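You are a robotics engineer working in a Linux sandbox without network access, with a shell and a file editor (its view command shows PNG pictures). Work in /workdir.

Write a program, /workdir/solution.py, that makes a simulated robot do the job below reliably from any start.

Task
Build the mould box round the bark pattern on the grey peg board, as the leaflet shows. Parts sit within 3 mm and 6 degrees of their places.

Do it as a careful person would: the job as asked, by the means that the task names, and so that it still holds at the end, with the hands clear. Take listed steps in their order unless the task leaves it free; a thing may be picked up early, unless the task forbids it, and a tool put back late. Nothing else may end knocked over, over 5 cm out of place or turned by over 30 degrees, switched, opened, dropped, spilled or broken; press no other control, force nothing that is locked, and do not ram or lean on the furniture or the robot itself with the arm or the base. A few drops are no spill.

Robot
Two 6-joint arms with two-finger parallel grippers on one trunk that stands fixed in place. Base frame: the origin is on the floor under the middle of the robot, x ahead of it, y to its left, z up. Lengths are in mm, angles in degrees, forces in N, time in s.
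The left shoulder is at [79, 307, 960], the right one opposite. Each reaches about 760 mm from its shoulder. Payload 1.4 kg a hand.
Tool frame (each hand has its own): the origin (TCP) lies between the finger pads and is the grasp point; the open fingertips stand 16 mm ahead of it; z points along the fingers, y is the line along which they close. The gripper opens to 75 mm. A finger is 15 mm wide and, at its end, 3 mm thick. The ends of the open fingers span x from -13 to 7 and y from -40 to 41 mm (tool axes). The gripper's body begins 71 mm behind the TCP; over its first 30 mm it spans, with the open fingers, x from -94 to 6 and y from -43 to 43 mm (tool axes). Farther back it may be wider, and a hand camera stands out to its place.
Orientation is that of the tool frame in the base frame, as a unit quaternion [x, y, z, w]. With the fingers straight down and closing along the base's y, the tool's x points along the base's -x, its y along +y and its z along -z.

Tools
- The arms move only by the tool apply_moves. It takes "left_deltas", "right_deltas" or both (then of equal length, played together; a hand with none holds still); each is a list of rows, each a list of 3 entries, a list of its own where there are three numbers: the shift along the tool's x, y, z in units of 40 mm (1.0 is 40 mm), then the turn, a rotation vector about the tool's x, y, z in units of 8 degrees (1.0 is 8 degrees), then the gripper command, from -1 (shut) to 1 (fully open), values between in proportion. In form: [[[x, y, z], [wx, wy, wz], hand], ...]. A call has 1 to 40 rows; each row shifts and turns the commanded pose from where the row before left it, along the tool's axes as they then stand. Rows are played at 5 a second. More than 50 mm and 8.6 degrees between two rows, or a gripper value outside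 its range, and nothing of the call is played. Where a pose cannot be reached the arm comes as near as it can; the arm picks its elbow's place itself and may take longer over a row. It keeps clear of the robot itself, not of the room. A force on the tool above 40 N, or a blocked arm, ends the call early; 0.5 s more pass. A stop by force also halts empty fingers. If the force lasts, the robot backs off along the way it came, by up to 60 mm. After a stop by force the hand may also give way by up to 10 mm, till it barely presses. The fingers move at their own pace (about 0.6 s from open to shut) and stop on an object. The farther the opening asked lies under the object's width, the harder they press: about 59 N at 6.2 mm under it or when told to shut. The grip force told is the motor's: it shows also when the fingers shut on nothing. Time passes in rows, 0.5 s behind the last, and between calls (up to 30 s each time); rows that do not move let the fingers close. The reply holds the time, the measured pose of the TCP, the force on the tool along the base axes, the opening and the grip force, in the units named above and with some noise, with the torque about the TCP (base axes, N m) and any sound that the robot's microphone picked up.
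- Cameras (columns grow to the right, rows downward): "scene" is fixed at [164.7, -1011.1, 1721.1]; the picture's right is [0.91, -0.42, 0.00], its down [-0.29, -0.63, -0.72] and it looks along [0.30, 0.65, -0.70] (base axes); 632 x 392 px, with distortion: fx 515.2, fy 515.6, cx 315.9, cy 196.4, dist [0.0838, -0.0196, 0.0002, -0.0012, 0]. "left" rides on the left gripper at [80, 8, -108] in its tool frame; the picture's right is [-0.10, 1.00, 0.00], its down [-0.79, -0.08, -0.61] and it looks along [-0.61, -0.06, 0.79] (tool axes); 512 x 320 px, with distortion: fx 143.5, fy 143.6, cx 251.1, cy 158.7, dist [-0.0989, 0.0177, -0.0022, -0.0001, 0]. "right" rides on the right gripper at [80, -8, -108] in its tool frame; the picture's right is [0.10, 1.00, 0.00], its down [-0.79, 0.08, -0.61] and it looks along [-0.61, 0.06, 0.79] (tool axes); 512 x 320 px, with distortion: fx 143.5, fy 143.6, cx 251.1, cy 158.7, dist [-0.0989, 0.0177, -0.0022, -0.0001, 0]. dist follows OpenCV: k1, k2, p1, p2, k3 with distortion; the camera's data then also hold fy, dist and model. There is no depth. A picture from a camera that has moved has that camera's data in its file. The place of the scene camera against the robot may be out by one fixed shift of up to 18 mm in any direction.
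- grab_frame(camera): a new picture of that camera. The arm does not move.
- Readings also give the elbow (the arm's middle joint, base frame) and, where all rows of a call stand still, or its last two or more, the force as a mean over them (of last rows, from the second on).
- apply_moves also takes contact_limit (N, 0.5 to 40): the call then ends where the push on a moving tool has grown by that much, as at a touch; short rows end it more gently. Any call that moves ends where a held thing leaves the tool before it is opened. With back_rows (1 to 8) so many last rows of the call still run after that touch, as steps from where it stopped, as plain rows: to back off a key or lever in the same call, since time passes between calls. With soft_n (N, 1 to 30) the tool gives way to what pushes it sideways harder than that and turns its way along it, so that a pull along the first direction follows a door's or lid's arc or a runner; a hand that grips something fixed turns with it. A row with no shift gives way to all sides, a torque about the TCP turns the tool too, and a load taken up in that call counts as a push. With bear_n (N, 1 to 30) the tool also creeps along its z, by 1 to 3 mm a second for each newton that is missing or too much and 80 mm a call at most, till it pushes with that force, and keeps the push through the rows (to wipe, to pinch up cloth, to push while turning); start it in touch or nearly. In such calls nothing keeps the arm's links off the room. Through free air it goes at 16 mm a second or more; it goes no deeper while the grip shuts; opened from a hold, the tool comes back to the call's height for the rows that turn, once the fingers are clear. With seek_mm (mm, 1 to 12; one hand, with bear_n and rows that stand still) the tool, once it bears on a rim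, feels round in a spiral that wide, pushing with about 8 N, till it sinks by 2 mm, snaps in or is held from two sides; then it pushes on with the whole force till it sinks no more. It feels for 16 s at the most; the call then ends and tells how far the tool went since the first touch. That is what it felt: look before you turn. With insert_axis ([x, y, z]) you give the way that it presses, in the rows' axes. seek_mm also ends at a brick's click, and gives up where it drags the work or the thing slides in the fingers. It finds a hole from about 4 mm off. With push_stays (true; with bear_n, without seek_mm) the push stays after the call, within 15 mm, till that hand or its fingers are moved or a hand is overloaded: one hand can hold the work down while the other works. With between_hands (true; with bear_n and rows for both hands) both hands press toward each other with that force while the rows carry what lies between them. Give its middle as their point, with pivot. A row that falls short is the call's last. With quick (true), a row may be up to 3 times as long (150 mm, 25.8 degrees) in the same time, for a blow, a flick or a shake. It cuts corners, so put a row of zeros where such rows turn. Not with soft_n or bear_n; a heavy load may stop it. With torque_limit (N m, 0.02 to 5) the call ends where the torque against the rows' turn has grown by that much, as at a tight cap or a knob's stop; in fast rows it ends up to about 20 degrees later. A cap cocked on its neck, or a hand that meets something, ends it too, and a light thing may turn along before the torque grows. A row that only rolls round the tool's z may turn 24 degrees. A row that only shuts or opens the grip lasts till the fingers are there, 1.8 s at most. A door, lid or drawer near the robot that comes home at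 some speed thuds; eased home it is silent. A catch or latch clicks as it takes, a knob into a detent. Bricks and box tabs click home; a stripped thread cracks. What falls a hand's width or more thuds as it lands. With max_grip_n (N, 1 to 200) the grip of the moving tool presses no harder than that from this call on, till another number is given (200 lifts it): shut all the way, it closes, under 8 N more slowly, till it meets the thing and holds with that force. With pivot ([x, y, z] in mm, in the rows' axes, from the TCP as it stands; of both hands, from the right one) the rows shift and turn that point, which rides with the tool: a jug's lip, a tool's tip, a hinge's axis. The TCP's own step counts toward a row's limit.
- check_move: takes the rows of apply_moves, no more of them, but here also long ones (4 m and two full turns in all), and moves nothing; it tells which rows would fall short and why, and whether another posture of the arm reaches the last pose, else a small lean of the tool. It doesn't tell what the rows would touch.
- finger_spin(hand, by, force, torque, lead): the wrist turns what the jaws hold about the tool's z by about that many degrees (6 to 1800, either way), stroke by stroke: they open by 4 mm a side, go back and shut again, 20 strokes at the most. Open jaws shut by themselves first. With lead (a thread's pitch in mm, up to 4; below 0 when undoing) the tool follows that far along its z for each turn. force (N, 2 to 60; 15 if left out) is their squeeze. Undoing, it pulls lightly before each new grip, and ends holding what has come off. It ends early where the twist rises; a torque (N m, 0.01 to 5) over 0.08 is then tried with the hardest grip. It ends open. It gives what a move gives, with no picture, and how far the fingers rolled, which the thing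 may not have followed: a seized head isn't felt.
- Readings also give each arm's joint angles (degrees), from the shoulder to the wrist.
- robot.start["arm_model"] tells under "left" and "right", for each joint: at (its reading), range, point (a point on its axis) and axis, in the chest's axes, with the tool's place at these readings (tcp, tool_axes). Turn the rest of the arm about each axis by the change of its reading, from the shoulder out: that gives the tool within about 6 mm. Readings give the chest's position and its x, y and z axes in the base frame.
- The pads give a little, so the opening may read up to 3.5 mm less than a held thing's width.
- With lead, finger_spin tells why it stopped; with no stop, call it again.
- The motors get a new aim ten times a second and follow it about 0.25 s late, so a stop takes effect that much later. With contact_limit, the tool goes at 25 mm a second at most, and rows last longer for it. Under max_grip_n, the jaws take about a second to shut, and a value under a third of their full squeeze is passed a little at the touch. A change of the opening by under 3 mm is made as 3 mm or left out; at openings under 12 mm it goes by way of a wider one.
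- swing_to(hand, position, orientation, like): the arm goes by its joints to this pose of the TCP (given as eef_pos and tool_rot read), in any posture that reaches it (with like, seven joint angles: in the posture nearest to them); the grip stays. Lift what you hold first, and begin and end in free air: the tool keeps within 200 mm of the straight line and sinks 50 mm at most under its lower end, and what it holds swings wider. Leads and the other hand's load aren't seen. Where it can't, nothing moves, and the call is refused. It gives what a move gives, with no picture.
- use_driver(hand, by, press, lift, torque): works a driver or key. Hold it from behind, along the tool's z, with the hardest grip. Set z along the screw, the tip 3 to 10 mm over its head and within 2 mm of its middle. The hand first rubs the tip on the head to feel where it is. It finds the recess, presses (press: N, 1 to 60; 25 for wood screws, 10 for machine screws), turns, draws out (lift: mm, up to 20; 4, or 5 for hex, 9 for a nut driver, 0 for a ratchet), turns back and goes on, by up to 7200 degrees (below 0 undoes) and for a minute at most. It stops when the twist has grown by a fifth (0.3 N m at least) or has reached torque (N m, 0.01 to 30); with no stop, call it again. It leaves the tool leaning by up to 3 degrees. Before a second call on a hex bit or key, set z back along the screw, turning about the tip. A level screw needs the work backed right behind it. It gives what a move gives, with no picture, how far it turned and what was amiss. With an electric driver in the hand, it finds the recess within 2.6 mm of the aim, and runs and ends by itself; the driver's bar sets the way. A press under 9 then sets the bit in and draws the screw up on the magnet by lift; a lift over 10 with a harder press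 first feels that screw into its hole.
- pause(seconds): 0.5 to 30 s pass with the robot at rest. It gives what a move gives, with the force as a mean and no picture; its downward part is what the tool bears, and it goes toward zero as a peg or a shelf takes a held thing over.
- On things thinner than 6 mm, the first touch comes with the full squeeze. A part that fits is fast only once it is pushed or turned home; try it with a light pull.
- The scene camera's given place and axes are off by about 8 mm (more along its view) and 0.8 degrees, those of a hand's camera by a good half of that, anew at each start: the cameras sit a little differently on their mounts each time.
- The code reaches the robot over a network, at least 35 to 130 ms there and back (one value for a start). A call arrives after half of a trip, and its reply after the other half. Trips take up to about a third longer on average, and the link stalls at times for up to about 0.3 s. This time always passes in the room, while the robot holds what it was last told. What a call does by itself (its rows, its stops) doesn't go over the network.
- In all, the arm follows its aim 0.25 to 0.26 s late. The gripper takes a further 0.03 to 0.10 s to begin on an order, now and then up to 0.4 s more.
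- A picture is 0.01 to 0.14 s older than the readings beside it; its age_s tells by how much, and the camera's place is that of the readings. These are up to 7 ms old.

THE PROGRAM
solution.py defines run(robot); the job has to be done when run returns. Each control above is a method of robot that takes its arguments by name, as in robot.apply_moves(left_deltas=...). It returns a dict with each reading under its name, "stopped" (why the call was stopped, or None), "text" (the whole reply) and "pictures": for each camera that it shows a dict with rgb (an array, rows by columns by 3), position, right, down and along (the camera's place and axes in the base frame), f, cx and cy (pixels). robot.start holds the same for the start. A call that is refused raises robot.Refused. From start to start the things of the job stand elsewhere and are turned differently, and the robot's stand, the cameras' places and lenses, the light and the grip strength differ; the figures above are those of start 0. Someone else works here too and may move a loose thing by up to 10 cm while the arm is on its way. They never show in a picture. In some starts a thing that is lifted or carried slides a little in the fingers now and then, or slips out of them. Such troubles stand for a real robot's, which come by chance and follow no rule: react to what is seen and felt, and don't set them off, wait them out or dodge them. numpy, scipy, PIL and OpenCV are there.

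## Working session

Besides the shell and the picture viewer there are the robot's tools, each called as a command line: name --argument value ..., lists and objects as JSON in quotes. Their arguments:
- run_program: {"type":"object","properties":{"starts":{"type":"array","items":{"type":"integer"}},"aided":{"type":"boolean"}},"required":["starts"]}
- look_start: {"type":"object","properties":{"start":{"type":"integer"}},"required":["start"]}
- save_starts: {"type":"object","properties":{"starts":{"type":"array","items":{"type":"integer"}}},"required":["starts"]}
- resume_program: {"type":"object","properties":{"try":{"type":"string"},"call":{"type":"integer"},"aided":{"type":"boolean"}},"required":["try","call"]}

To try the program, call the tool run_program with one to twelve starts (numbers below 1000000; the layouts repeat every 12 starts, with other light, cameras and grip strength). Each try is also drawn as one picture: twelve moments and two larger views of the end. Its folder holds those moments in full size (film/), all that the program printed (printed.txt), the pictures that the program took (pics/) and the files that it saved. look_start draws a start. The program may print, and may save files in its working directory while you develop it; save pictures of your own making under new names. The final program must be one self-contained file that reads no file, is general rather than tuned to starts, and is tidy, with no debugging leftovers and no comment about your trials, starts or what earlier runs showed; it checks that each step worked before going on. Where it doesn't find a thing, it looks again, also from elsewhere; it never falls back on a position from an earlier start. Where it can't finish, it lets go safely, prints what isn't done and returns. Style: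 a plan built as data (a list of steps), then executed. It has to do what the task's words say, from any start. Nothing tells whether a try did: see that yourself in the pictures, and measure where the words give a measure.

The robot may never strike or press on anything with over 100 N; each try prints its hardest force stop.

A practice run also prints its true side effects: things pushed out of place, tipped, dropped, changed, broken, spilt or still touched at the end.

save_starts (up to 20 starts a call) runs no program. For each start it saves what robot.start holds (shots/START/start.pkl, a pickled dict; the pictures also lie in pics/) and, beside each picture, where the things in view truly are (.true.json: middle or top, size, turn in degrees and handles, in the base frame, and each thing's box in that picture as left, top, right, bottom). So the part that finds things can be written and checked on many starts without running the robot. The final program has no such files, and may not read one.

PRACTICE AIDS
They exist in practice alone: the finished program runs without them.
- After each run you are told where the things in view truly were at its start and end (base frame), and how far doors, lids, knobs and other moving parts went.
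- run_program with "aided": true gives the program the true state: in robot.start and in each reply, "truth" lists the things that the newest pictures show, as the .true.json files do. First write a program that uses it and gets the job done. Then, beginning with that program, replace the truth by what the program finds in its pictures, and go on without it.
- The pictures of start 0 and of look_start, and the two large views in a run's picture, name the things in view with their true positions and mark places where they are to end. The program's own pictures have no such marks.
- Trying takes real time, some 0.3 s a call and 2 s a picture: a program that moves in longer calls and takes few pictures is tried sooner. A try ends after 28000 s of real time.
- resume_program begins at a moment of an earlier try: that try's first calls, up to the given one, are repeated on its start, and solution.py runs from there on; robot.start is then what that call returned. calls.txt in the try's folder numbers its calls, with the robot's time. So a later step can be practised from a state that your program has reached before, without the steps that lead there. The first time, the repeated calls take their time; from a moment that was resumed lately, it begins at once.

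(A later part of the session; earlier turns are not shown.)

View /workdir/v/a.png

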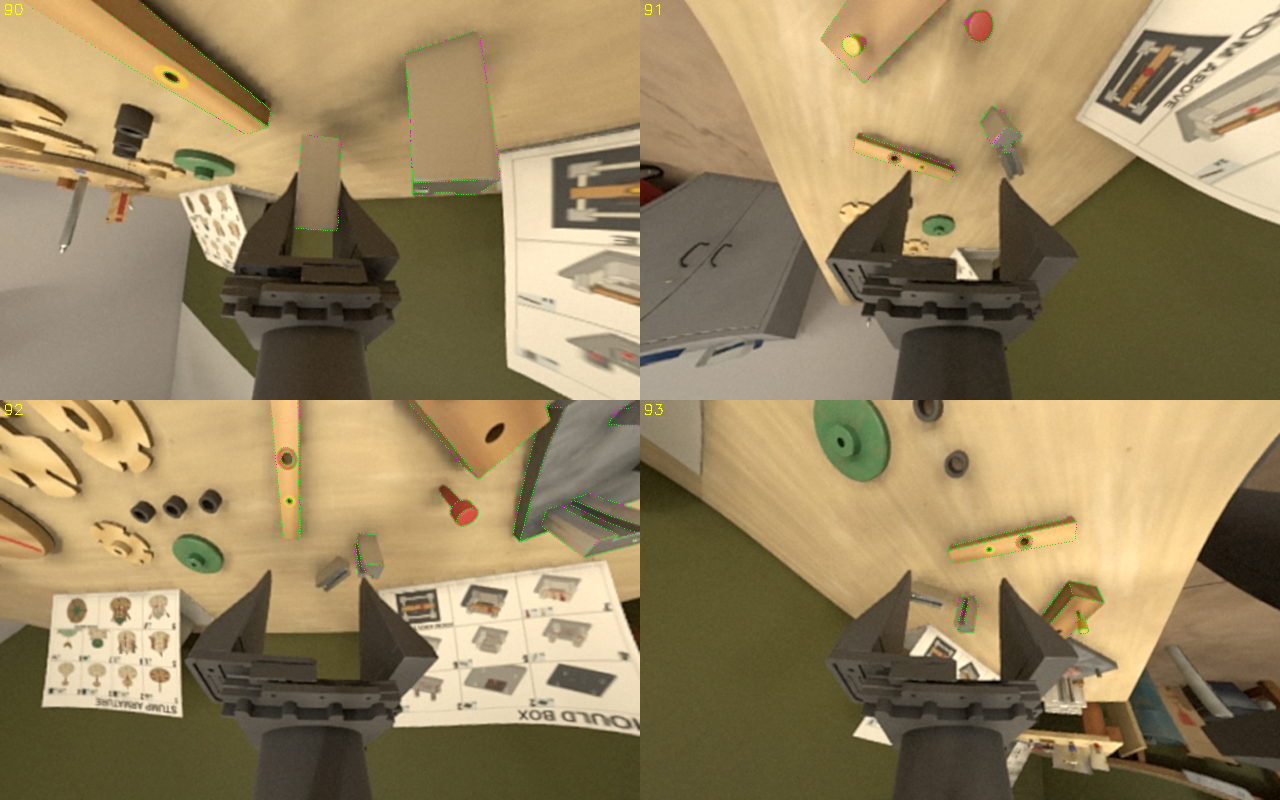

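```bash
cd /workdir && wc -l src/* && cat src/j_job.py
```

```text
   192 src/a_geometry.py
   230 src/b_shapes.py
   227 src/c_vision.py
   229 src/d_world.py
   177 src/e_arm.py
   196 src/f_eyes.py
   385 src/g_planning.py
   173 src/h_finding.py
    81 src/i_traffic.py
   420 src/j_job.py
  2310 total
# -------------------------------------------------------------------------- building

# For each kind of part: what it sits on, and its poses there.
SEATS = {
    "pattern": ("board", [pose([0, 0, BOARD_TOP])]),
    "post": ("board", [pose([*peg, BOARD_TOP], rz(90 * k)) for k, peg in enumerate(PEGS)]),
    "notched wall": ("board", [pose([x, 0, BOARD_TOP], rz(90)) for x in (-70, 70)]),
    "long wall": ("board", [pose([0, y, BOARD_TOP]) for y in (-50, 50)]),
    "bridge": ("board", [pose([0, 0, BOARD_TOP + NOTCH_BOTTOM - LUG])]),
    "sprue pin": ("bridge", [pose([SPRUE_HOLE, 0, 21 - PIN_NECK])]),
    "vent pin": ("bridge", [pose([VENT_HOLE, 0, 21 - PIN_NECK])]),
}
# Where the hands look over the table from: x, y, z, yaw and pitch.
SURVEY = {"right": [(320, -130, 950, 10, 0), (390, -40, 950, 75, 15), (500, -130, 940, -15, 22), (580, -290, 940, 10, 28),
                    (380, -280, 950, 50, 0), (320, -480, 950, -10, 0), (500, -490, 940, -35, 22), (410, -230, 940, -70, 15)],
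          "left": [(330, 110, 950, -10, 0), (390, 30, 950, -85, 15), (520, 80, 940, -10, 28), (540, 230, 950, -10, 24),
                   (350, 250, 960, -30, 0), (410, 160, 950, 50, 15)]}
AIMS = [(0, 0)] * 3 + [(1, 0), (-1, 0), (0, 1), (0, -1), (1.5, 1.5), (-1.5, -1.5), (1.5, -1.5), (-1.5, 1.5)]
SLIDE_PRESS = 14
SQUEEZE = np.diag(np.square([0, 0.3, 0, 0.4, 0, 0.4]))


class Stuck(Exception):
    """There is no way to go on."""


def differs(A, B, shift, turn):
    change = untwist(inv(A) @ B)
    return norm(change[:3]) > shift or norm(change[3:]) > turn


class Builder:
    """The plan's actions.  Each returns True if it has nothing left to do, and else makes one move."""

    def __init__(self, robot):
        self.world = World()
        for kind, looks in LOOKS.items():
            for _ in range(looks.count):
                self.world.add(kind)
        self.arms = [Arm(robot, self.world, hand) for hand in SIDE]
        self.eyes = Eyes(robot, self.world, self.arms)
        self.finder, self.traffic, self.board = Finder(self.eyes), Traffic(self.eyes), self.world.things[0]
        self.calibrated, self.given_up, self.missed_at = [], set(), {}
        self.held, self.jammed, self.inspected = None, False, False
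        self.berth, self.drags = EYE, 0

    def planner(self):
        return Planner(self.eyes)

    # ---- looking

    def tour(self, stops, *focus):
        """Takes a picture at each stop; gives the views, and what each of them shows."""
        views, seen = [], []
        for arm, goal in stops:
            self.traffic.travel(arm, goal)
            seen.append(self.eyes.look([arm], *focus))
            views.append(self.eyes.views[-1])
        return views, seen

    def stops_round(self, thing):
        point = apply(self.world.pose(thing), thing.shape.middle)
        arm = self.held.arm if self.held else min(self.arms, key=lambda arm: norm(point - shoulder(arm.hand)))
        yaws = heading(point - shoulder(arm.hand)) + np.array([-65, 0, 65])
        places = [np.clip(point - 80 * rz(yaw)[:, 0], [250, -520, 890], [590, 250, 890]) for yaw in yaws]
        return [(arm, pose(place, downward(yaw, 8))) for place, yaw in zip(places, yaws)]

    def stops_over_table(self, shift):
        return [(arm, pose(np.add(stop[:3], shift), downward(*stop[3:]))) for arm in self.arms for stop in SURVEY[arm.hand]]

    def missing(self):
        return [thing for thing in self.world.things if thing.lost and thing not in self.given_up]

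    def find(self):
        """Looks for what is missing: round where it was, then all over the table, then from other places."""
        if not self.missing():
            return True
        known, views = [thing for thing in self.missing() if thing.votes is not None], []
        rounds = [[stop for thing in known for stop in self.stops_round(thing)],
                  self.stops_over_table((0, 0, 0)), self.stops_over_table((-35, 40, -25))]
        for stops in filter(len, rounds):
            views += self.tour(stops)[0]
            for arm in self.arms:
                if arm not in self.calibrated and self.finder.calibrate([view for view in views if view.arm is arm], self.board):
                    self.calibrated.append(arm)
                    self.finder.refine([view for view in views if view.arm in self.calibrated], self.board)
            for kind in LOOKS if len(self.calibrated) == len(self.arms) else ():
                hints = [self.world.pose(thing) for thing in known if thing.kind == kind and thing.lost]
                seats = self.open_seats(kind) if hints and kind in SEATS else []
                self.finder.find(views, kind, hints + seats, fallen=bool(hints) or stops is rounds[-1])
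            if not self.missing():
                return False
        self.given_up.update(self.missing())

    def expect(self, *things):
        """Looks with the working hand, and with the watching one; fails unless the things are about where they should be."""
        seen = self.eyes.look(self.traffic.on_duty, self.board, *things)
        for thing in things:
            if thing.lost or seen.get(thing) is False:
                thing.lost, self.missed_at[thing] = not thing.held, self.world.pose(thing)[:3, 3]
                raise Failure(f"the {thing.kind} is not where it was")

    def inspect(self):
        """Looks at the box from three sides; a part that does not show in its seat has to be found again."""
        if self.inspected:
            return True
        parts = [thing for thing in self.world.of_kind(*SEATS) if thing.kind != "pattern"]  # the box hides the pattern
        looks = self.tour(self.stops_round(self.board), self.board, *parts)[1]
        self.inspected = True
        for thing in parts:
            verdicts = [seen.get(thing) for seen in looks]
            unseen = verdicts.count(False) > 1 and True not in verdicts
            if unseen or not self.sits(thing, self.world.pose(thing.parent) @ thing.seat):
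                thing.seat, thing.lost = None, True

    # ---- taking and leaving

    def approach(self, move, spare):
        """Brings the fingers to their place at a thing, looking twice on the way.

        A thing that was missed and then found in the same place just shows badly from here.
        """
        arm, thing, world = move.arm, move.thing, self.world
        planned = world.pose(thing) @ move.grasp
        confirmed = thing in self.missed_at and norm(self.missed_at.pop(thing) - world.pose(thing)[:3, 3]) < 4

        def look():
            if confirmed:
                self.eyes.look([arm], self.board, thing)
            else:
                self.expect(thing)

        def tool(height):
            goal = world.pose(thing) @ move.grasp
            if differs(planned, goal, 15, 10) and "pin" not in thing.kind or differs(planned, goal, 15, 45):
                raise Failure(f"the {thing.kind} does not lie as it seemed to")
            return raised(goal, height)

        self.traffic.clear_for(arm)
        arm.grip = grip_for(move.width + spare)
        self.traffic.travel(arm, planned)
        look()
        arm.line(arm.eased(tool(38)))
        look()
        arm.line(tool(2), step=10)
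        arm.settle(tool(0), within=0.9, upward=0.7)

    def grasp(self, move):
        arm, thing = move.arm, move.thing
        self.approach(move, ROOM_TO_TAKE)
        arm.open_to(0)
        if not move.width - 4.5 < arm.opening < move.width + 2:
            arm.open_to(move.width + ROOM_TO_TAKE)
            thing.lost = True
            arm.setbacks.append(arm.tool)
            raise Failure(f"the fingers did not close on the {thing.kind}")

    def pick(self, move):
        """Takes a thing up; the pads centre it and line it up, the rest stays as it stood."""
        arm, thing = move.arm, move.thing
        self.grasp(move)
        off = untwist(self.world.relative(thing, arm)[0] @ move.grasp) * [1, 0, 1, 0, 1, 0]
        local = twist(off) @ inv(move.grasp)
        self.world.put(thing, arm.tool @ local, seen_from(local, in_hand(1.0, 0.9) + SQUEEZE), arm)
        arm.load, self.held, self.jammed = thing, move, False
        arm.line(raised(arm.tool, 30), step=6)
        self.expect(thing)

    def release(self, T, parent=None):
        """Lets go of the held thing, which comes to rest at T."""
        arm, thing = self.held.arm, self.held.thing
        arm.relax()
        arm.open_to(arm.opening + ROOM_TO_LEAVE)
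        arm.load, self.held, self.inspected = None, None, False
        self.world.put(thing, T, [1, 1, 2, 1, 1, 1.5], parent)
        arm.line(arm.eased(raised(arm.tool, 40)), step=8)
        self.expect(thing)

    def insert(self, base, seat):
        """Lowers the held part into a seat of the base; where it meets the rim, it looks and aims anew."""
        arm, thing, world = self.held.arm, self.held.thing, self.world
        mouth, planned = PARTS[thing.kind].depth, inv(thing.local)

        def tool(height, aside=(0, 0)):
            return world.pose(base) @ shifted(seat, [*aside, height]) @ inv(thing.local)

        def check():
            self.expect(self.board, base, thing)
            if differs(planned, inv(thing.local), 4, 4 if "pin" not in thing.kind else 8):
                raise Failure(f"the {thing.kind} has slid in the fingers")

        def sinks_to(height, aside):
            arm.line(tool(height, aside), step=4, learn=False)
            return (inv(seat) @ world.relative(thing, base)[0])[2, 3] < max(height + 6, 3.5 if mouth < 30 else 8)

        self.traffic.travel(arm, tool(mouth + 10))
        self.traffic.watch([tool(mouth + 7), tool(0)])
        check()
        for aside in AIMS:
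            arm.line(tool(mouth + 7, aside), step=8)
            check()
            arm.line(tool(mouth + 4, aside), step=8)
            arm.settle(tool(mouth + 4, aside), thing.local[:3, 3])
            went_in = all(sinks_to(height, aside) for height in [mouth - d for d in (11, 26) if d < mouth] + [-9])
            world.loosen(self.board, on_table(0.4, 0.2))
            world.loosen(thing, self.eyes.slack(thing, 0.5))
            if went_in:
                return self.release(world.pose(base) @ seat, base)
            self.eyes.look(self.traffic.on_duty, thing, self.board)
            arm.relax()
        self.jammed = True
        arm.setbacks.append(arm.tool)
        raise Failure(f"the {thing.kind} does not go in")

    def set_down(self, target):
        """Lowers the held thing till the table bears it; from higher up if it is not seen where it should hang."""
        arm, thing = self.held.arm, self.held.thing
        planned = inv(thing.local)
        self.traffic.travel(arm, target @ planned)
        self.traffic.watch([raised(target @ planned, 40), target @ planned])
        self.eyes.look(self.traffic.on_duty, thing)
        if differs(planned, inv(thing.local), 4, 8):
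            raise Failure(f"the {thing.kind} has slid in the fingers")
        goal, clear = target @ inv(thing.local), 45 if thing.misses else 5
        arm.line(raised(goal, clear + 1), step=10)
        arm.settle(raised(goal, clear), thing.local[:3, 3], within=1.0)
        for height in range(clear - 11, -30, -10):
            arm.line(raised(goal, height), step=3, learn=False)
            if arm.tool[2, 3] > goal[2, 3] + height + 3.5:
                break
        self.release(shifted(target, (self.world.pose(thing) - target)[:3, 3] * [1, 1, 0]))

    def recover(self):
        """After a failure: finds out whether the held thing is still in the fingers."""
        for arm in self.arms:
            if arm.adrift:
                arm.anchor()
                if watcher := self.traffic.watcher:
                    watcher.setbacks.append(watcher.tool)
        if self.held:
            arm, thing = self.held.arm, self.held.thing
            arm.send([], rest=3)
            if arm.opening < self.held.width - 4.5:
                self.world.put(thing, self.world.pose(thing), np.ones(6))
                arm.load, self.held, thing.lost = None, None, True
                self.traffic.rise(arm)
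                arm.open_to(FULL_OPENING)

    # ---- bringing the board within reach

    def draw_near(self):
        """Draws the board to a berth if the hands cannot reach its seats, and first clears the way for it."""
        now = self.world.pose(self.board)
        if not self.held and not self.drags and differs(self.berth, now, 12, 6):
            wanted = [(kind, self.open_seats(kind)) for kind, (base, _) in SEATS.items() if base == "board"]
            self.berth, self.drags = self.planner().berth(self.board, wanted), 7
        if self.drags > 1 and differs(self.berth, now, 6, 3):
            self.drags -= 1
            planner = self.planner()
            points, barring = planner.swept(self.board, self.berth)
            barring = [thing for thing in barring if thing in planner.loose_parts()]
            if self.held or barring:
                return self.carry_out(planner.onward(self.held, [], False) if self.held else planner.clear_away(barring, points))
            if (move := planner.handle(self.board, self.berth)) is not NO_MOVE:
                return self.drag(move)
        if self.drags:
            self.berth, self.drags = now, 0
        return True

    def drag(self, move):
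        """Draws the board over the table by a peg, a short way at a time."""
        arm, board, world = move.arm, self.board, self.world
        self.grasp(move)
        try:
            for _ in range(12):
                now, before = world.pose(board), arm.tool
                if not differs(move.target, now, 2, 1):
                    break
                rest = untwist(inv(now) @ move.target)
                part = min(1, 14 / norm([*rest[:2], 1.5 * rest[5]]))
                arm.line(between(now, move.target, part) @ move.grasp, step=4, learn=False)
                T = arm.tool @ inv(before) @ now
                world.put(board, pose([*T[:2, 3], world.table], rz(heading(T[:3, 0]))), on_table(2.5, 2))
                self.expect(board)
        finally:
            arm.relax()
            arm.open_to(move.width + ROOM_TO_TAKE)
            world.loosen(board, on_table(1.5, 1))
        self.traffic.rise(arm)
        self.expect(board)

    def slide(self, move):
        """Draws a flat part over the table with the fingertips on its top; it trails them, so it is then sought anew."""
        arm, thing = move.arm, move.thing
        self.approach(move, 0)
        now = self.world.pose(thing)
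        path = [raised(now @ move.grasp, -depth) for depth in np.linspace(0, SLIDE_PRESS, 5)]
        path += [raised(between(now, move.target, part) @ move.grasp, -SLIDE_PRESS) for part in np.linspace(0, 1, 30)]
        path += [raised(path[-1], height) for height in (0, 8, 16, 30, SLIDE_PRESS + 30)]
        self.world.put(thing, between(now, move.target, 0.8), on_table(5, 5))
        thing.lost = True
        arm.follow(arm.joints_for(np.array(path)), learn=False)

    # ---- mounting

    def open_seats(self, kind):
        base, seats = SEATS[kind]
        taken = [thing.seat[:3, 3] for thing in self.world.of_kind(kind) if thing.seat is not None]
        return [self.world.pose(self.world.of_kind(base)[0]) @ seat for seat in seats
                if not any(norm(seat[:2, 3] - other[:2]) < 5 for other in taken)]

    def sits(self, thing, seat):
        middle, T = pose(thing.shape.middle), self.world.pose(thing)
        off = untwist(inv(seat @ middle) @ T @ middle)
        return norm(off[:3]) < 3.5 and norm(off[3:5]) < 5 and abs(off[5]) < 4 + PARTS[thing.kind].play[5]

    def mount(self, kind):
        """Brings the parts of a kind into their seats, in any order."""
        world, part = self.world, PARTS[kind]
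        base = world.of_kind(SEATS[kind][0])[0]
        loose = [thing for thing in world.of_kind(kind) if thing.seat is None and thing.stands]
        for thing, seat in product(loose, self.open_seats(kind)):
            T = min(seat @ part.same, key=lambda T: norm(untwist(inv(T) @ world.pose(thing))[3:]))
            if self.sits(thing, T):
                world.put(thing, world.pose(thing), [1, 1, 1.5, 0.7, 0.7, 1.2], base)
                world.fasten(thing, inv(world.pose(base)) @ T, part.play)
        loose, seats = [thing for thing in loose if thing.seat is None], self.open_seats(kind)
        if not seats:
            return True
        if not base.stands or not loose and not self.held:
            raise Stuck(f"a {kind if base.stands else base.kind} cannot be found")
        planner = self.planner()
        if self.held:
            sure = not self.jammed and self.held.thing.misses < 3 and self.held.thing.kind == kind
            return self.carry_out(planner.onward(self.held, self.open_seats(self.held.thing.kind), sure), base)
        above_board = self.board.shape.bulk[None] + [[0, 0, 0], [0, 0, 99]]
        strays = [thing for thing in loose if distance(world.pose(thing)[None, :3, 3], world.pose(self.board), above_board) < 0]
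        move = planner.next_move(strays or loose, seats)
        if move is NO_MOVE and (slide := planner.slide(loose[0])) is not NO_MOVE:
            return self.slide(slide)
        self.carry_out(planner.make_way(strays or loose, seats) if move is NO_MOVE else move, base)

    def carry_out(self, move, base=None):
        if move is NO_MOVE:
            raise Stuck("no hand has a way to go on")
        seat = inv(self.world.pose(base)) @ move.target
        if not self.held:
            self.pick(move)
        if move.seats:
            self.insert(base, seat)
        else:
            self.set_down(move.target)

    def finish(self):
        """Sets down what is still held, and takes the hands away."""
        for _ in range(3):
            try:
                self.recover()
                if self.held:
                    move = self.planner().onward(self.held, [], False)
                    if move is not NO_MOVE:
                        self.set_down(move.target)
                return self.traffic.clear_for(None)
            except Failure as failure:
                print(failure)


# -------------------------------------------------------------------------- the plan


@dataclass
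class Step:
    name: str
    action: object
    arguments: tuple = ()


PLAN = [
    Step("find the board and the parts", Builder.find),
    Step("have the board within reach", Builder.draw_near),
    Step("set the bark pattern on its pins", Builder.mount, ("pattern",)),
    Step("set the four posts on their pegs", Builder.mount, ("post",)),
    Step("slide the notched walls into the grooves", Builder.mount, ("notched wall",)),
    Step("slide the long walls into the grooves", Builder.mount, ("long wall",)),
    Step("lay the bridge in the notches", Builder.mount, ("bridge",)),
    Step("put the sprue pin in the red hole", Builder.mount, ("sprue pin",)),
    Step("put the vent pin in the yellow hole", Builder.mount, ("vent pin",)),
    Step("check the box from three sides", Builder.inspect),
]
MOST_MOVES = 90


def execute(plan, builder):
    """Always works on the first step that is not done, so a step that comes undone is taken up again."""
    left, failed = plan, False
    for _ in range(MOST_MOVES):
        try:
            if failed:
                builder.recover()
            left, failed = plan, False
            while left[0].action(builder, *left[0].arguments):
                left = left[1:]
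                if not left:
                    return left
        except Failure as failure:
            print(f"Trying again: {failure}.")
            failed = True
        except Stuck as reason:
            print(f"Stopping: {reason}.")
            break
    return left


def run(robot):
    builder = Builder(robot)
    for arm in builder.arms:
        arm.swing(PARK[arm.hand])
    left = execute(PLAN, builder)
    builder.finish()
    print("Not done: " + "; ".join(step.name for step in left) + "." if left else "The mould box is built.")
```

```bash
cd /workdir && cat src/g_planning.py
```

```text
# -------------------------------------------------------------------------- planning

X, Y, Z = np.eye(3)


class Part:
    """How a kind of part is taken and seated.

    sites: (point, closing direction, width, how far the TCP stays back from the point, cost).
    turn: the least turn about z that leaves it fit for its seat; grasps of one family differ only by such turns.
    depth: how far it sinks into its seat.  play: how closely the seat holds it.
    sides: how it can be set down.  flip: the pose that is as good upside down, if there is one.
    """

    def __init__(self, sites, turn, depth, play, sides=SIDES, flip=None):
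        self.depth, self.play, self.sides = depth, play, sides
        self.same = np.array([pose(turn=rz(angle)) @ T for T in [EYE, flip][:1 + (flip is not None)]
                              for angle in range(0, 360, turn)])
        grasps, families = [], {}
        for (point, closing, width, back, cost), side, angle in product(sites, (1, -1), range(0, 360, 5)):
            y = side * closing
            z = twist(np.r_[0, 0, 0, y * angle])[:3, :3] @ np.cross(y, X if y[2] else Z)
            grasp = pose(point - back * z, np.c_[np.cross(y, z), y, z])
            family = min(map(tuple, np.rint(self.same @ grasp * 96.7).reshape(-1, 16).tolist()))
            grasps.append((grasp, width, cost, families.setdefault(family, len(grasps))))
        self.grasps, self.widths, self.costs, self.families = map(np.array, zip(*grasps))


def pin_part(head):
    sites = [((0, 0, z), rz(a)[:, 1], head, back, cost) for a in range(0, 180, 15)
             for z, back, cost in ((60, 3, 0), (61, 8, 0.4), (64, 8, 1.2), (60, 12, 1.6))]
    return Part(sites, 15, PIN_NECK, [1.2, 1.2, 1, 2, 2, 30], sides=SIDES[2:4])


def wall_part(faces, edges, flip=None):
    sites = [((x, 0, z), Y, 9, 0, abs(x) / 30 + abs(z - 34) / 12) for x, z in faces]
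    sites += [((x, 0, 31), Z, 62, back, 3 + back / 10 + abs(x) / 30) for x in edges for back in (13.5, 16)]
    return Part(sites, 180, 66, [0.7, 0.4, 0.15, 0.5, 0.15, 0.5], flip=flip)


PARTS = {
    "pattern": Part([((0, 0, z), Y, 52, 16, z / 5 - 1) for z in (4.5, 6, 8)], 180, 8, [0.6, 0.6, 0.2, 0.3, 0.3, 1]),
    "post": Part([((0, 0, z), rz(angle)[:, 0], width, back, (abs(z - 36) + back) / 14 + 14 * (width > 30))
                  for angle, width in ((0, 30), (90, 30), (45, 41), (135, 42.5))
                  for z, back in ((36, 0), (50, 0), (57, 0), (57, 6), (56, 11), (46, 6), (33, 6), (20, 6))],
                 360, 22, [0.35, 0.35, 0.15, 0.25, 0.25, 1.3]),
    "notched wall": wall_part([(0, 34), (0, 45), (0, 50), *product((-12, 12), (51,)), *product((-22, 22), (36, 53))], (-27, 27)),
    "long wall": wall_part(product((-30, 0, 30), (8, 15, 31, 47, 54)), (-25, 0, 25), pose([0, 0, 62], rx(180))),
    "bridge": Part([((x, 0, z), Y, 24, 10, abs(x) / 30 + z / 5 - 2) for x in (-50, -25, 0, 25, 50)
                    for z in (11, 13)], 180, 8, [1.2, 0.7, 0.3, 0.4, 0.2, 0.5]),
    "sprue pin": pin_part(21.5),
    "vent pin": pin_part(13.5),
}
PEG_HANDLES = Part([((x, y, 37), axis, 10, back, back / 8) for x, y in PEGS for axis in (X, Y) for back in (6, 9)], 360, 0, None)
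# Where the fingertips can stand on a flat part to draw it along.
TOP_HOLDS = {kind: Part([((0, 0, top + 5), rz(angle)[:, 0], min(length, width / abs(np.sin(angle * DEG) + 1e-9)), 17, 0)
                         for angle in range(0, 180, 15)], 180, 0, None)
             for kind, top, length, width in (("pattern", 14, 24, 24), ("bridge", 20, 66, 12))}
ROOM_TO_TAKE, ROOM_TO_LEAVE, FOOT_RADIUS = 22, 14, 100
DETOUR, SETBACK = 5, 8
# The bench beside the table and the things on it: how far beyond the table's edge, and how much higher.
BENCH = np.array([[24, 140], [85, 220]])


@cache
def hand_points(hand, opening):
    """Points on the hand in the tool's frame, and the room each of them needs."""
    fingers, opening = [], min(opening, FULL_OPENING)
    for z in (16, 11, 5, -2, -10, -20, -30, -42, -56, -70):
        thick = np.interp(-z, -FINGER_OUTER[:, 2], FINGER_OUTER[:, 1])
        for x, y in product(np.linspace(z - 20, 7, 3 + (20 - z) // 10), (0, thick)):
            fingers += [(x, side * (opening / 2 + y), z, 0 if z > -15 else 2) for side in (-1, 1)]
    body = np.r_[box_points([[-94, -48, -100], [6, 48, -71]], 14), box_points([[-74, -30, -200], [-14, 30, -100]], 20)]
    camera = apply(camera_mount(hand), [0, 0, -14])
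    stalk = np.linspace(camera, [-14, 0, -140], 5)
    points = np.r_[fingers, np.c_[body, np.full(len(body), 7)], np.c_[stalk, [26, 14, 14, 14, 14]]]
    return points[:, :3], points[:, 3]


def arm_points(arm, joints):
    """Points on a whole arm, and the room each of them needs."""
    (_, upper, elbow, fore, wrist, _), _, tool = joint_frames(arm.hand, joints)
    links = np.r_[np.linspace(upper, elbow, 7), np.linspace(elbow, fore, 7), [wrist]]
    points, needs = hand_points(arm.hand, FULL_OPENING)
    return np.r_[links, apply(tool, points)[::-3]], np.r_[np.full(len(links), 62), needs[::-3] + 8]


def posture_cost(arm, tools, rise):
    """How awkward tool poses are; endless where the arm cannot get there from the rise above."""
    above = tools.copy()
    above[..., 2, 3] += rise
    margin = np.minimum(arm.margin(tools), arm.margin(above))
    pitch = np.arctan2(-tools[..., 2, 0], -tools[..., 2, 2]) / DEG
    cost = np.where(pitch > 15, (pitch - 15) / 25, (15 - pitch) / 22) ** 2 + 12 / np.maximum(margin, 1)
    cost = cost + SETBACK * arm.setbacks_near(tools)
    return np.where((margin > 3) & (tools[..., 2, 2] < -0.4), cost, np.inf)


def displaced(T, shifts, turns):
    """T shifted in every direction on the table, and turned."""
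    return [(shift, turn, pose(T[:3, 3] + shift * rz(way)[:, 0], rz(turn) @ T[:3, :3]))
            for shift, way, turn in product(shifts, range(0, 360, 15), turns) if shift or not way]


@dataclass
class Move:
    """One grasp of a thing by one arm, and the pose that it takes the thing to."""
    cost: float
    thing: Thing = None
    arm: Arm = None
    grasp: np.ndarray = None
    width: float = None
    family: int = None
    target: np.ndarray = None
    seats: bool = False


NO_MOVE = Move(199)


def cheapest(moves):
    return min(moves + [NO_MOVE], key=lambda move: move.cost)


class Planner:
    """Chooses grasps; where no single one serves, the part is set down and taken anew."""

    def __init__(self, eyes):
        self.world, self.arms, self.bare = eyes.world, eyes.arms, eyes.bare
        self.table, self.table_end = self.world.table, eyes.table_end()
        self.standing = [(thing, self.world.pose(thing)) for thing in self.world.things if thing.stands]
        self.free_room = cache(self.free_room)

    def with_parts(self, kind_and_poses):
        """A planner for the time when these parts stand there too."""
        planner = copy(self)
        planner.standing = self.standing + [(Thing(kind, None), T) for kind, T in kind_and_poses]
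        return planner

    def without(self, things):
        planner = copy(self)
        planner.standing = [item for item in self.standing if item[0] not in things]
        return planner

    def loose_parts(self):
        """The parts that could be set aside; the vent pin stands only in its block."""
        return [thing for thing in self.world.of_kind(*PARTS) if thing.stands and thing.seat is None and thing.kind != "vent pin"]

    def crowding(self, move, T, spare):
        """The cost of the little room round the hand as it comes down on the thing at T."""
        tool = T @ move.grasp
        points, needs = hand_points(move.arm.hand, move.width + spare)
        tips = hand_points(move.arm.hand, move.width + 4)[0][points[:, 2] > 0]
        points = np.concatenate([apply(tool, points), apply(raised(tool, 22), points), apply(raised(tool, 1), tips)])
        needs = np.r_[needs, needs, np.zeros(len(tips))]
        height = points[:, 2] - needs - self.table
        beside = np.maximum(self.table_end + BENCH[:, :1] - points[:, 1] - needs / 2, height - BENCH[:, 1:])
        points, needs, room = points[height < 125], needs[height < 125], min(height.min() + 1, beside.min())
        for thing, place in [(move.thing, T)] + [item for item in self.standing if item[0] is not move.thing]:
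            if room > 2 and len(points) and norm(place[:2, 3] - tool[:2, 3]) < 280:
                room = min(room, (distance(points, place, thing.shape.boxes) - needs).min() + 3 * (place is T))
        return np.inf if room < 2 else 5 / min(room, 10) - 0.5

    def grasps(self, thing, T, rise, spare, most=350, part=None):
        """The grasps of a thing at T that an arm reaches with room to spare, the best first."""
        part, moves = part or PARTS.get(thing.kind, PEG_HANDLES), []
        tools = T @ part.grasps
        level = abs(tools[:, 2, 1]) < abs(tools[:, 2, 1]).min() + 0.15
        for arm in self.arms:
            costs = np.where(level, posture_cost(arm, tools, rise) + part.costs / 2, np.inf)
            fair = costs - SETBACK * arm.setbacks_near(tools) < 16
            moves += [Move(costs[g], thing, arm, part.grasps[g], part.widths[g], part.families[g])
                      for g in np.argsort(costs)[:most] if fair[g]]
        for move in moves:
            move.cost += self.crowding(move, T, spare)
        return sorted((move for move in moves if move.cost < np.inf), key=lambda move: move.cost)

    def takes(self, thing):
        return self.grasps(thing, self.world.pose(thing), 30, ROOM_TO_TAKE)

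    def leaves(self, thing, seat):
        return self.grasps(thing, seat, PARTS[thing.kind].depth + 10, ROOM_TO_LEAVE)

    def route(self, takes, leaves, seat):
        """The best first move from these ways to take a thing to these ways to seat it."""
        if not takes or not leaves:
            return NO_MOVE
        best = {(leave.arm, leave.family): leave for leave in reversed(leaves)}
        moves = [replace(take, cost=take.cost + leave.cost, target=seat @ leave.grasp @ inv(take.grasp), seats=True)
                 for take in takes if (leave := best.get((take.arm, take.family)))]
        if cheapest(moves).cost > takes[0].cost + leaves[0].cost + DETOUR + 3:
            moves += self.detours(takes, leaves)
        return cheapest(moves)

    def next_move(self, things, seats):
        """Pairs things of one kind with open seats, and begins with the pair that the others would hinder most."""
        takes, leaves = [self.takes(thing) for thing in things], [self.leaves(things[0], seat) for seat in seats]
        moves = [[self.route(take, leave, seat) for leave, seat in zip(leaves, seats)] for take in takes]
        ranked = []
        for t, s in zip(*linear_sum_assignment([[move.cost for move in row] for row in moves])):
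            if moves[t][s] is not NO_MOVE:
                later = self.with_parts([(things[t].kind, seat) for seat in seats if seat is not seats[s]])
                before = takes[t][0].cost + leaves[s][0].cost
                after = cheapest(later.takes(things[t])).cost + cheapest(later.leaves(things[t], seats[s])).cost
                ranked.append((before - after + moves[t][s].cost / 10, moves[t][s]))
        return min(ranked + [(np.inf, NO_MOVE)], key=lambda item: item[0])[1]

    def onward(self, held, seats, may_seat):
        """Where a thing can go as it is now held: to one of the seats, or else to the table for a new grasp."""
        part, held = PARTS[held.thing.kind], replace(held, cost=0, grasp=inv(held.thing.local), seats=False)
        move = cheapest([replace(held, target=T, seats=True, cost=self.crowding(held, T, ROOM_TO_LEAVE)
                                 + posture_cost(held.arm, T @ held.grasp, part.depth + 10))
                         for seat in seats for T in seat @ part.same if may_seat])
        leaves = [leave for seat in seats for leave in self.leaves(held.thing, seat)]
        if move.cost > 16 and leaves:
            move = cheapest([move] + self.detours([held], leaves))
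        if move is NO_MOVE:
            return self.put_aside([held], part.sides + (self.world.pose(held.thing)[:3, :3],), np.zeros((1, 3)))
        return move

    def put_aside(self, takes, sides, avoid):
        """The easiest way to set a thing down on one of these sides, the earlier the better, and far from some points."""
        stages, room = zip(*(self.free_spots(takes[0].thing.shape, side, 3) for side in sides))
        places, costs = np.concatenate(stages), self.stage_costs(takes, stages) + [[take.cost] for take in takes]
        away = norm(places[:, None, :2, 3] - avoid[:, :2]).min(1)
        total = costs.min(0) + np.concatenate([cost + 3 * k for k, cost in enumerate(room)]) + (150 / away) ** 3
        moves = [replace(takes[costs[:, k].argmin()], target=places[k], cost=total[k]) for k in np.argsort(total)[:60]]
        return cheapest([replace(move, cost=move.cost + self.crowding(move, move.target, ROOM_TO_TAKE)) for move in moves])

    def clear_away(self, things, avoid):
        """The easiest move that takes one of the things, as it stands, away from some points."""
        return cheapest([self.put_aside(takes[:40], [self.world.pose(thing)[:3, :3]], avoid)
                         for thing in things if (takes := self.takes(thing))])

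    def make_way(self, things, seats):
        """Sets aside a loose part that bars the way to the things or to their seats."""
        for thing in things:
            others = [other for other in self.loose_parts() if other is not thing]
            free, ends = self.without(others), []
            for seat in seats:
                takes, leaves = free.takes(thing), free.leaves(thing, seat)
                if (move := free.route(takes, leaves, seat)) is not NO_MOVE:
                    ends = [(move, self.world.pose(thing), ROOM_TO_TAKE),
                            (move, move.target, ROOM_TO_LEAVE) if move.seats else (leaves[0], seat, ROOM_TO_LEAVE)]
                    break
            barring = [other for other in others
                       if any(self.without(set(others) - {other}).crowding(*end) == np.inf for end in ends)]
            hands = [apply(T @ move.grasp, BULGES) for move, T, _ in ends] + [T[None, :3, 3] for T in seats]
            if (move := self.clear_away(barring, np.concatenate(hands))) is not NO_MOVE:
                return move
        return NO_MOVE

    def detours(self, takes, leaves):
        """Good first moves by way of the table; a part that has fallen over may need three such stops."""
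        thing = takes[0].thing
        part, standing = PARTS[thing.kind], upright(self.world.pose(thing))
        sides = part.sides[:1] if standing and upright(part.sides[0]) else part.sides
        stages, room = zip(*(self.free_spots(thing.shape, side, 2 if len(sides) == 1 else 4) for side in sides))
        places, room = np.concatenate(stages), np.concatenate(room) + DETOUR
        best = {(leave.arm, leave.family): leave for leave in sorted(leaves, key=lambda leave: -leave.cost)}
        nexts = [replace(leave, thing=thing, grasp=part.grasps[leave.family]) for leave in best.values()]
        onward = self.stage_costs(nexts, stages) + [[move.cost] for move in nexts]
        if not standing:
            turns = [Move(part.costs[g], thing, arm, part.grasps[g], part.widths[g])
                     for arm in self.arms for g in np.unique(part.families)[::2]]
            there, further = self.stage_costs(turns, stages) + [[move.cost / 2] for move in turns], onward
            for _ in range(2):
                further = np.r_[onward, there + (there + further.min(0) + room).min(1, initial=np.inf)[:, None]]
            nexts, onward = nexts + turns, further
        there = self.stage_costs(takes, stages) + [[move.cost] for move in takes]
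        total, moves = there.min(0) + onward.min(0) + room, []
        for k in np.argsort(total)[:1500]:
            if len(moves) > 30 or total[k] == np.inf:
                break
            take, after = takes[there[:, k].argmin()], nexts[onward[:, k].argmin()]
            cost = total[k] + self.crowding(take, places[k], ROOM_TO_LEAVE) + self.crowding(after, places[k], ROOM_TO_TAKE)
            moves += [replace(take, cost=cost, target=places[k])] * bool(cost < np.inf)
        return moves

    def stage_costs(self, moves, stages):
        """How awkward each grasp is at each of the poses, which come in one group for each side."""
        def costs(move, places):
            points, needs = hand_points(move.arm.hand, move.width + ROOM_TO_TAKE)
            tools = places @ move.grasp
            if len(tools) and abs(tools[0, 2, 1]) < 0.15 and (apply(tools[0], points)[:, 2] - needs).min() > self.table + 1:
                return posture_cost(move.arm, tools, 35)
            return np.full(len(tools), np.inf)

        return np.array([np.concatenate([costs(move, places) for places in stages]) for move in moves], np.float32)

    def free_room(self):
        """A grid on the table, and the distance from each of its points to anything but bare table."""
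        grid = np.stack(np.meshgrid(np.arange(260, 640, 10.0), np.arange(-420, 260, 10.0), [self.table]), -1)[:, :, 0]
        points = grid.reshape(-1, 3)
        free = self.bare(points)
        for thing, T in self.standing:
            free &= np.min([distance(points + z * UP, T, thing.shape.boxes) for z in (8, 30)], 0) > 6
        return grid, 10 * cv2.distanceTransform(np.pad(free.reshape(grid.shape[:2]), 1).astype(np.uint8), cv2.DIST_L2, 5)

    def free_spots(self, shape, side, stride):
        """Poses on the table with room round a part on that side, and a cost for little room or a narrow stand."""
        grid, room = self.free_room()
        spots = grid[::stride, ::stride][room[1:-1:stride, 1:-1:stride] > 20]
        rest, size = shape.resting(side)
        places = np.reshape([pose(p, rz(yaw)) @ rest for p in spots for yaw in range(0, 360, 15)], (-1, 4, 4))
        body = np.einsum("kij,nj->kni", places[:, :2, :3], shape.skin[::3]) + places[:, None, :2, 3]
        cells = np.clip(np.rint((body - grid[0, 0, :2]) / 10).astype(int) + 1, 0, np.array(room.shape[::-1]) - 1)
        gap = room[cells[..., 1], cells[..., 0]].min(1)
        return places[gap > 15], 40 / gap[gap > 15] + size[2] / size[:2].min() / 6

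    def seat_grasps(self, board, wanted):
        """For each wanted seat: the tool poses, in the board's frame, that have room there, their costs and their rise."""
        planner, found, frame = copy(self), [], inv(self.world.pose(board))
        planner.standing = [item for item in self.standing if item[0] in self.world.assembly(board)[0]]
        for kind, seats in wanted:
            part, thing = PARTS[kind], Thing(kind, None)
            for seat in seats:
                tools = seat @ part.grasps
                usable = np.nonzero((tools[:, 2, 2] < -0.4) & (abs(tools[:, 2, 1]) < 0.15))[0]
                costs = [planner.crowding(Move(0, thing, self.arms[0], part.grasps[g], part.widths[g]), seat, ROOM_TO_LEAVE)
                         for g in usable]
                found.append((frame @ tools[usable], costs + part.costs[usable] / 2, part.depth + 10))
            planner = planner.with_parts([(kind, seat) for seat in seats])
        return found

    def swept(self, thing, target):
        """Points that a thing passes over as it is drawn to a target, and the things that stand there."""
        now, group = self.world.pose(thing), self.world.assembly(thing)[0]
        foot = thing.shape.skin[thing.shape.skin[:, 2] < 7] * [1, 1, 0] + 8 * UP
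        parts = np.linspace(0, 1, int(norm(target[:3, 3] - now[:3, 3]) / 25) + 4)[1:]
        points = np.concatenate([apply(between(now, target, part), foot) for part in parts])
        return points, [other for other, T in self.standing
                        if other not in group and distance(points, T, other.shape.boxes).min() < 6]

    def clearing(self, thing, target):
        """The cost of clearing the way for a thing that is drawn to a target."""
        points, barring = self.swept(thing, target)
        if set(barring) - set(self.loose_parts()) or points[:, 1].max() > self.table_end + 10:
            return np.inf
        points = points[np.min([distance(points, T, other.shape.boxes) for other, T in self.standing], 0) > 22]
        return np.inf if len(points) and self.bare(points - 8 * UP).mean() < 0.8 else 2.5 * len(barring)

    def berth(self, board, wanted):
        """Where the board should stand for the hands to reach its seats: where it is, or within 42 mm and 26 degrees."""
        now, grasps = self.world.pose(board), self.seat_grasps(board, wanted)

        def hardest(T):
            return max([min((posture_cost(arm, T @ tools, rise) + costs).min() for arm in self.arms)
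                        for tools, costs, rise in grasps], default=0)

        if hardest(now) < 5.5:
            return now
        options = [(hardest(T) + shift / 35 + abs(turn) / 16, T)
                   for shift, turn, T in displaced(now, (0, 22, 33, 42), (-26, -20, -13, 0, 13, 20, 26))]
        best, berth = 22, now
        for cost, T in sorted(options, key=lambda option: option[0]):
            if cost < best and (cost := cost + self.clearing(board, T)) < best:
                best, berth = cost, T
        return berth

    def slide(self, thing):
        """Draws a flat part that no hand can take, by the fingertips on its top, to where one can."""
        now, best = self.world.pose(thing), NO_MOVE
        if thing.kind not in TOP_HOLDS or not upright(now) or self.takes(thing):
            return NO_MOVE
        holds = self.grasps(thing, now, 30, 0, part=TOP_HOLDS[thing.kind])[:80]
        for shift, turn, T in displaced(now, range(30, 260, 30), (0, -20, 20)) if holds else ():
            effort = shift / 50 + abs(turn) / 20
            if effort + holds[0].cost < best.cost and self.clearing(thing, T) == 0:
                effort += cheapest(self.grasps(thing, T, 30, ROOM_TO_TAKE + 10, most=10)).cost
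                moves = [replace(hold, target=T, cost=effort + hold.cost + posture_cost(hold.arm, T @ hold.grasp, 30)) for hold in holds]
                best = cheapest([best] + [replace(move, cost=move.cost + self.crowding(move, T, 0)) for move in moves if move.cost < best.cost])
        return best

    def handle(self, board, berth):
        """The grasp of a peg by which the board follows most readily to its berth."""
        now = self.world.pose(board)
        (*shift, _, _, _, turn), moves = untwist(inv(now) @ berth), []
        for move in self.takes(board):
            x, y = move.grasp[:2, 3]
            lever = (FOOT_RADIUS ** 2 * turn * DEG - x * shift[1] + y * shift[0]) / norm([*shift, FOOT_RADIUS * turn * DEG])
            moves.append(replace(move, target=berth, cost=move.cost + abs(lever) / 12 + posture_cost(move.arm, berth @ move.grasp, 30)))
        return cheapest(moves)
```

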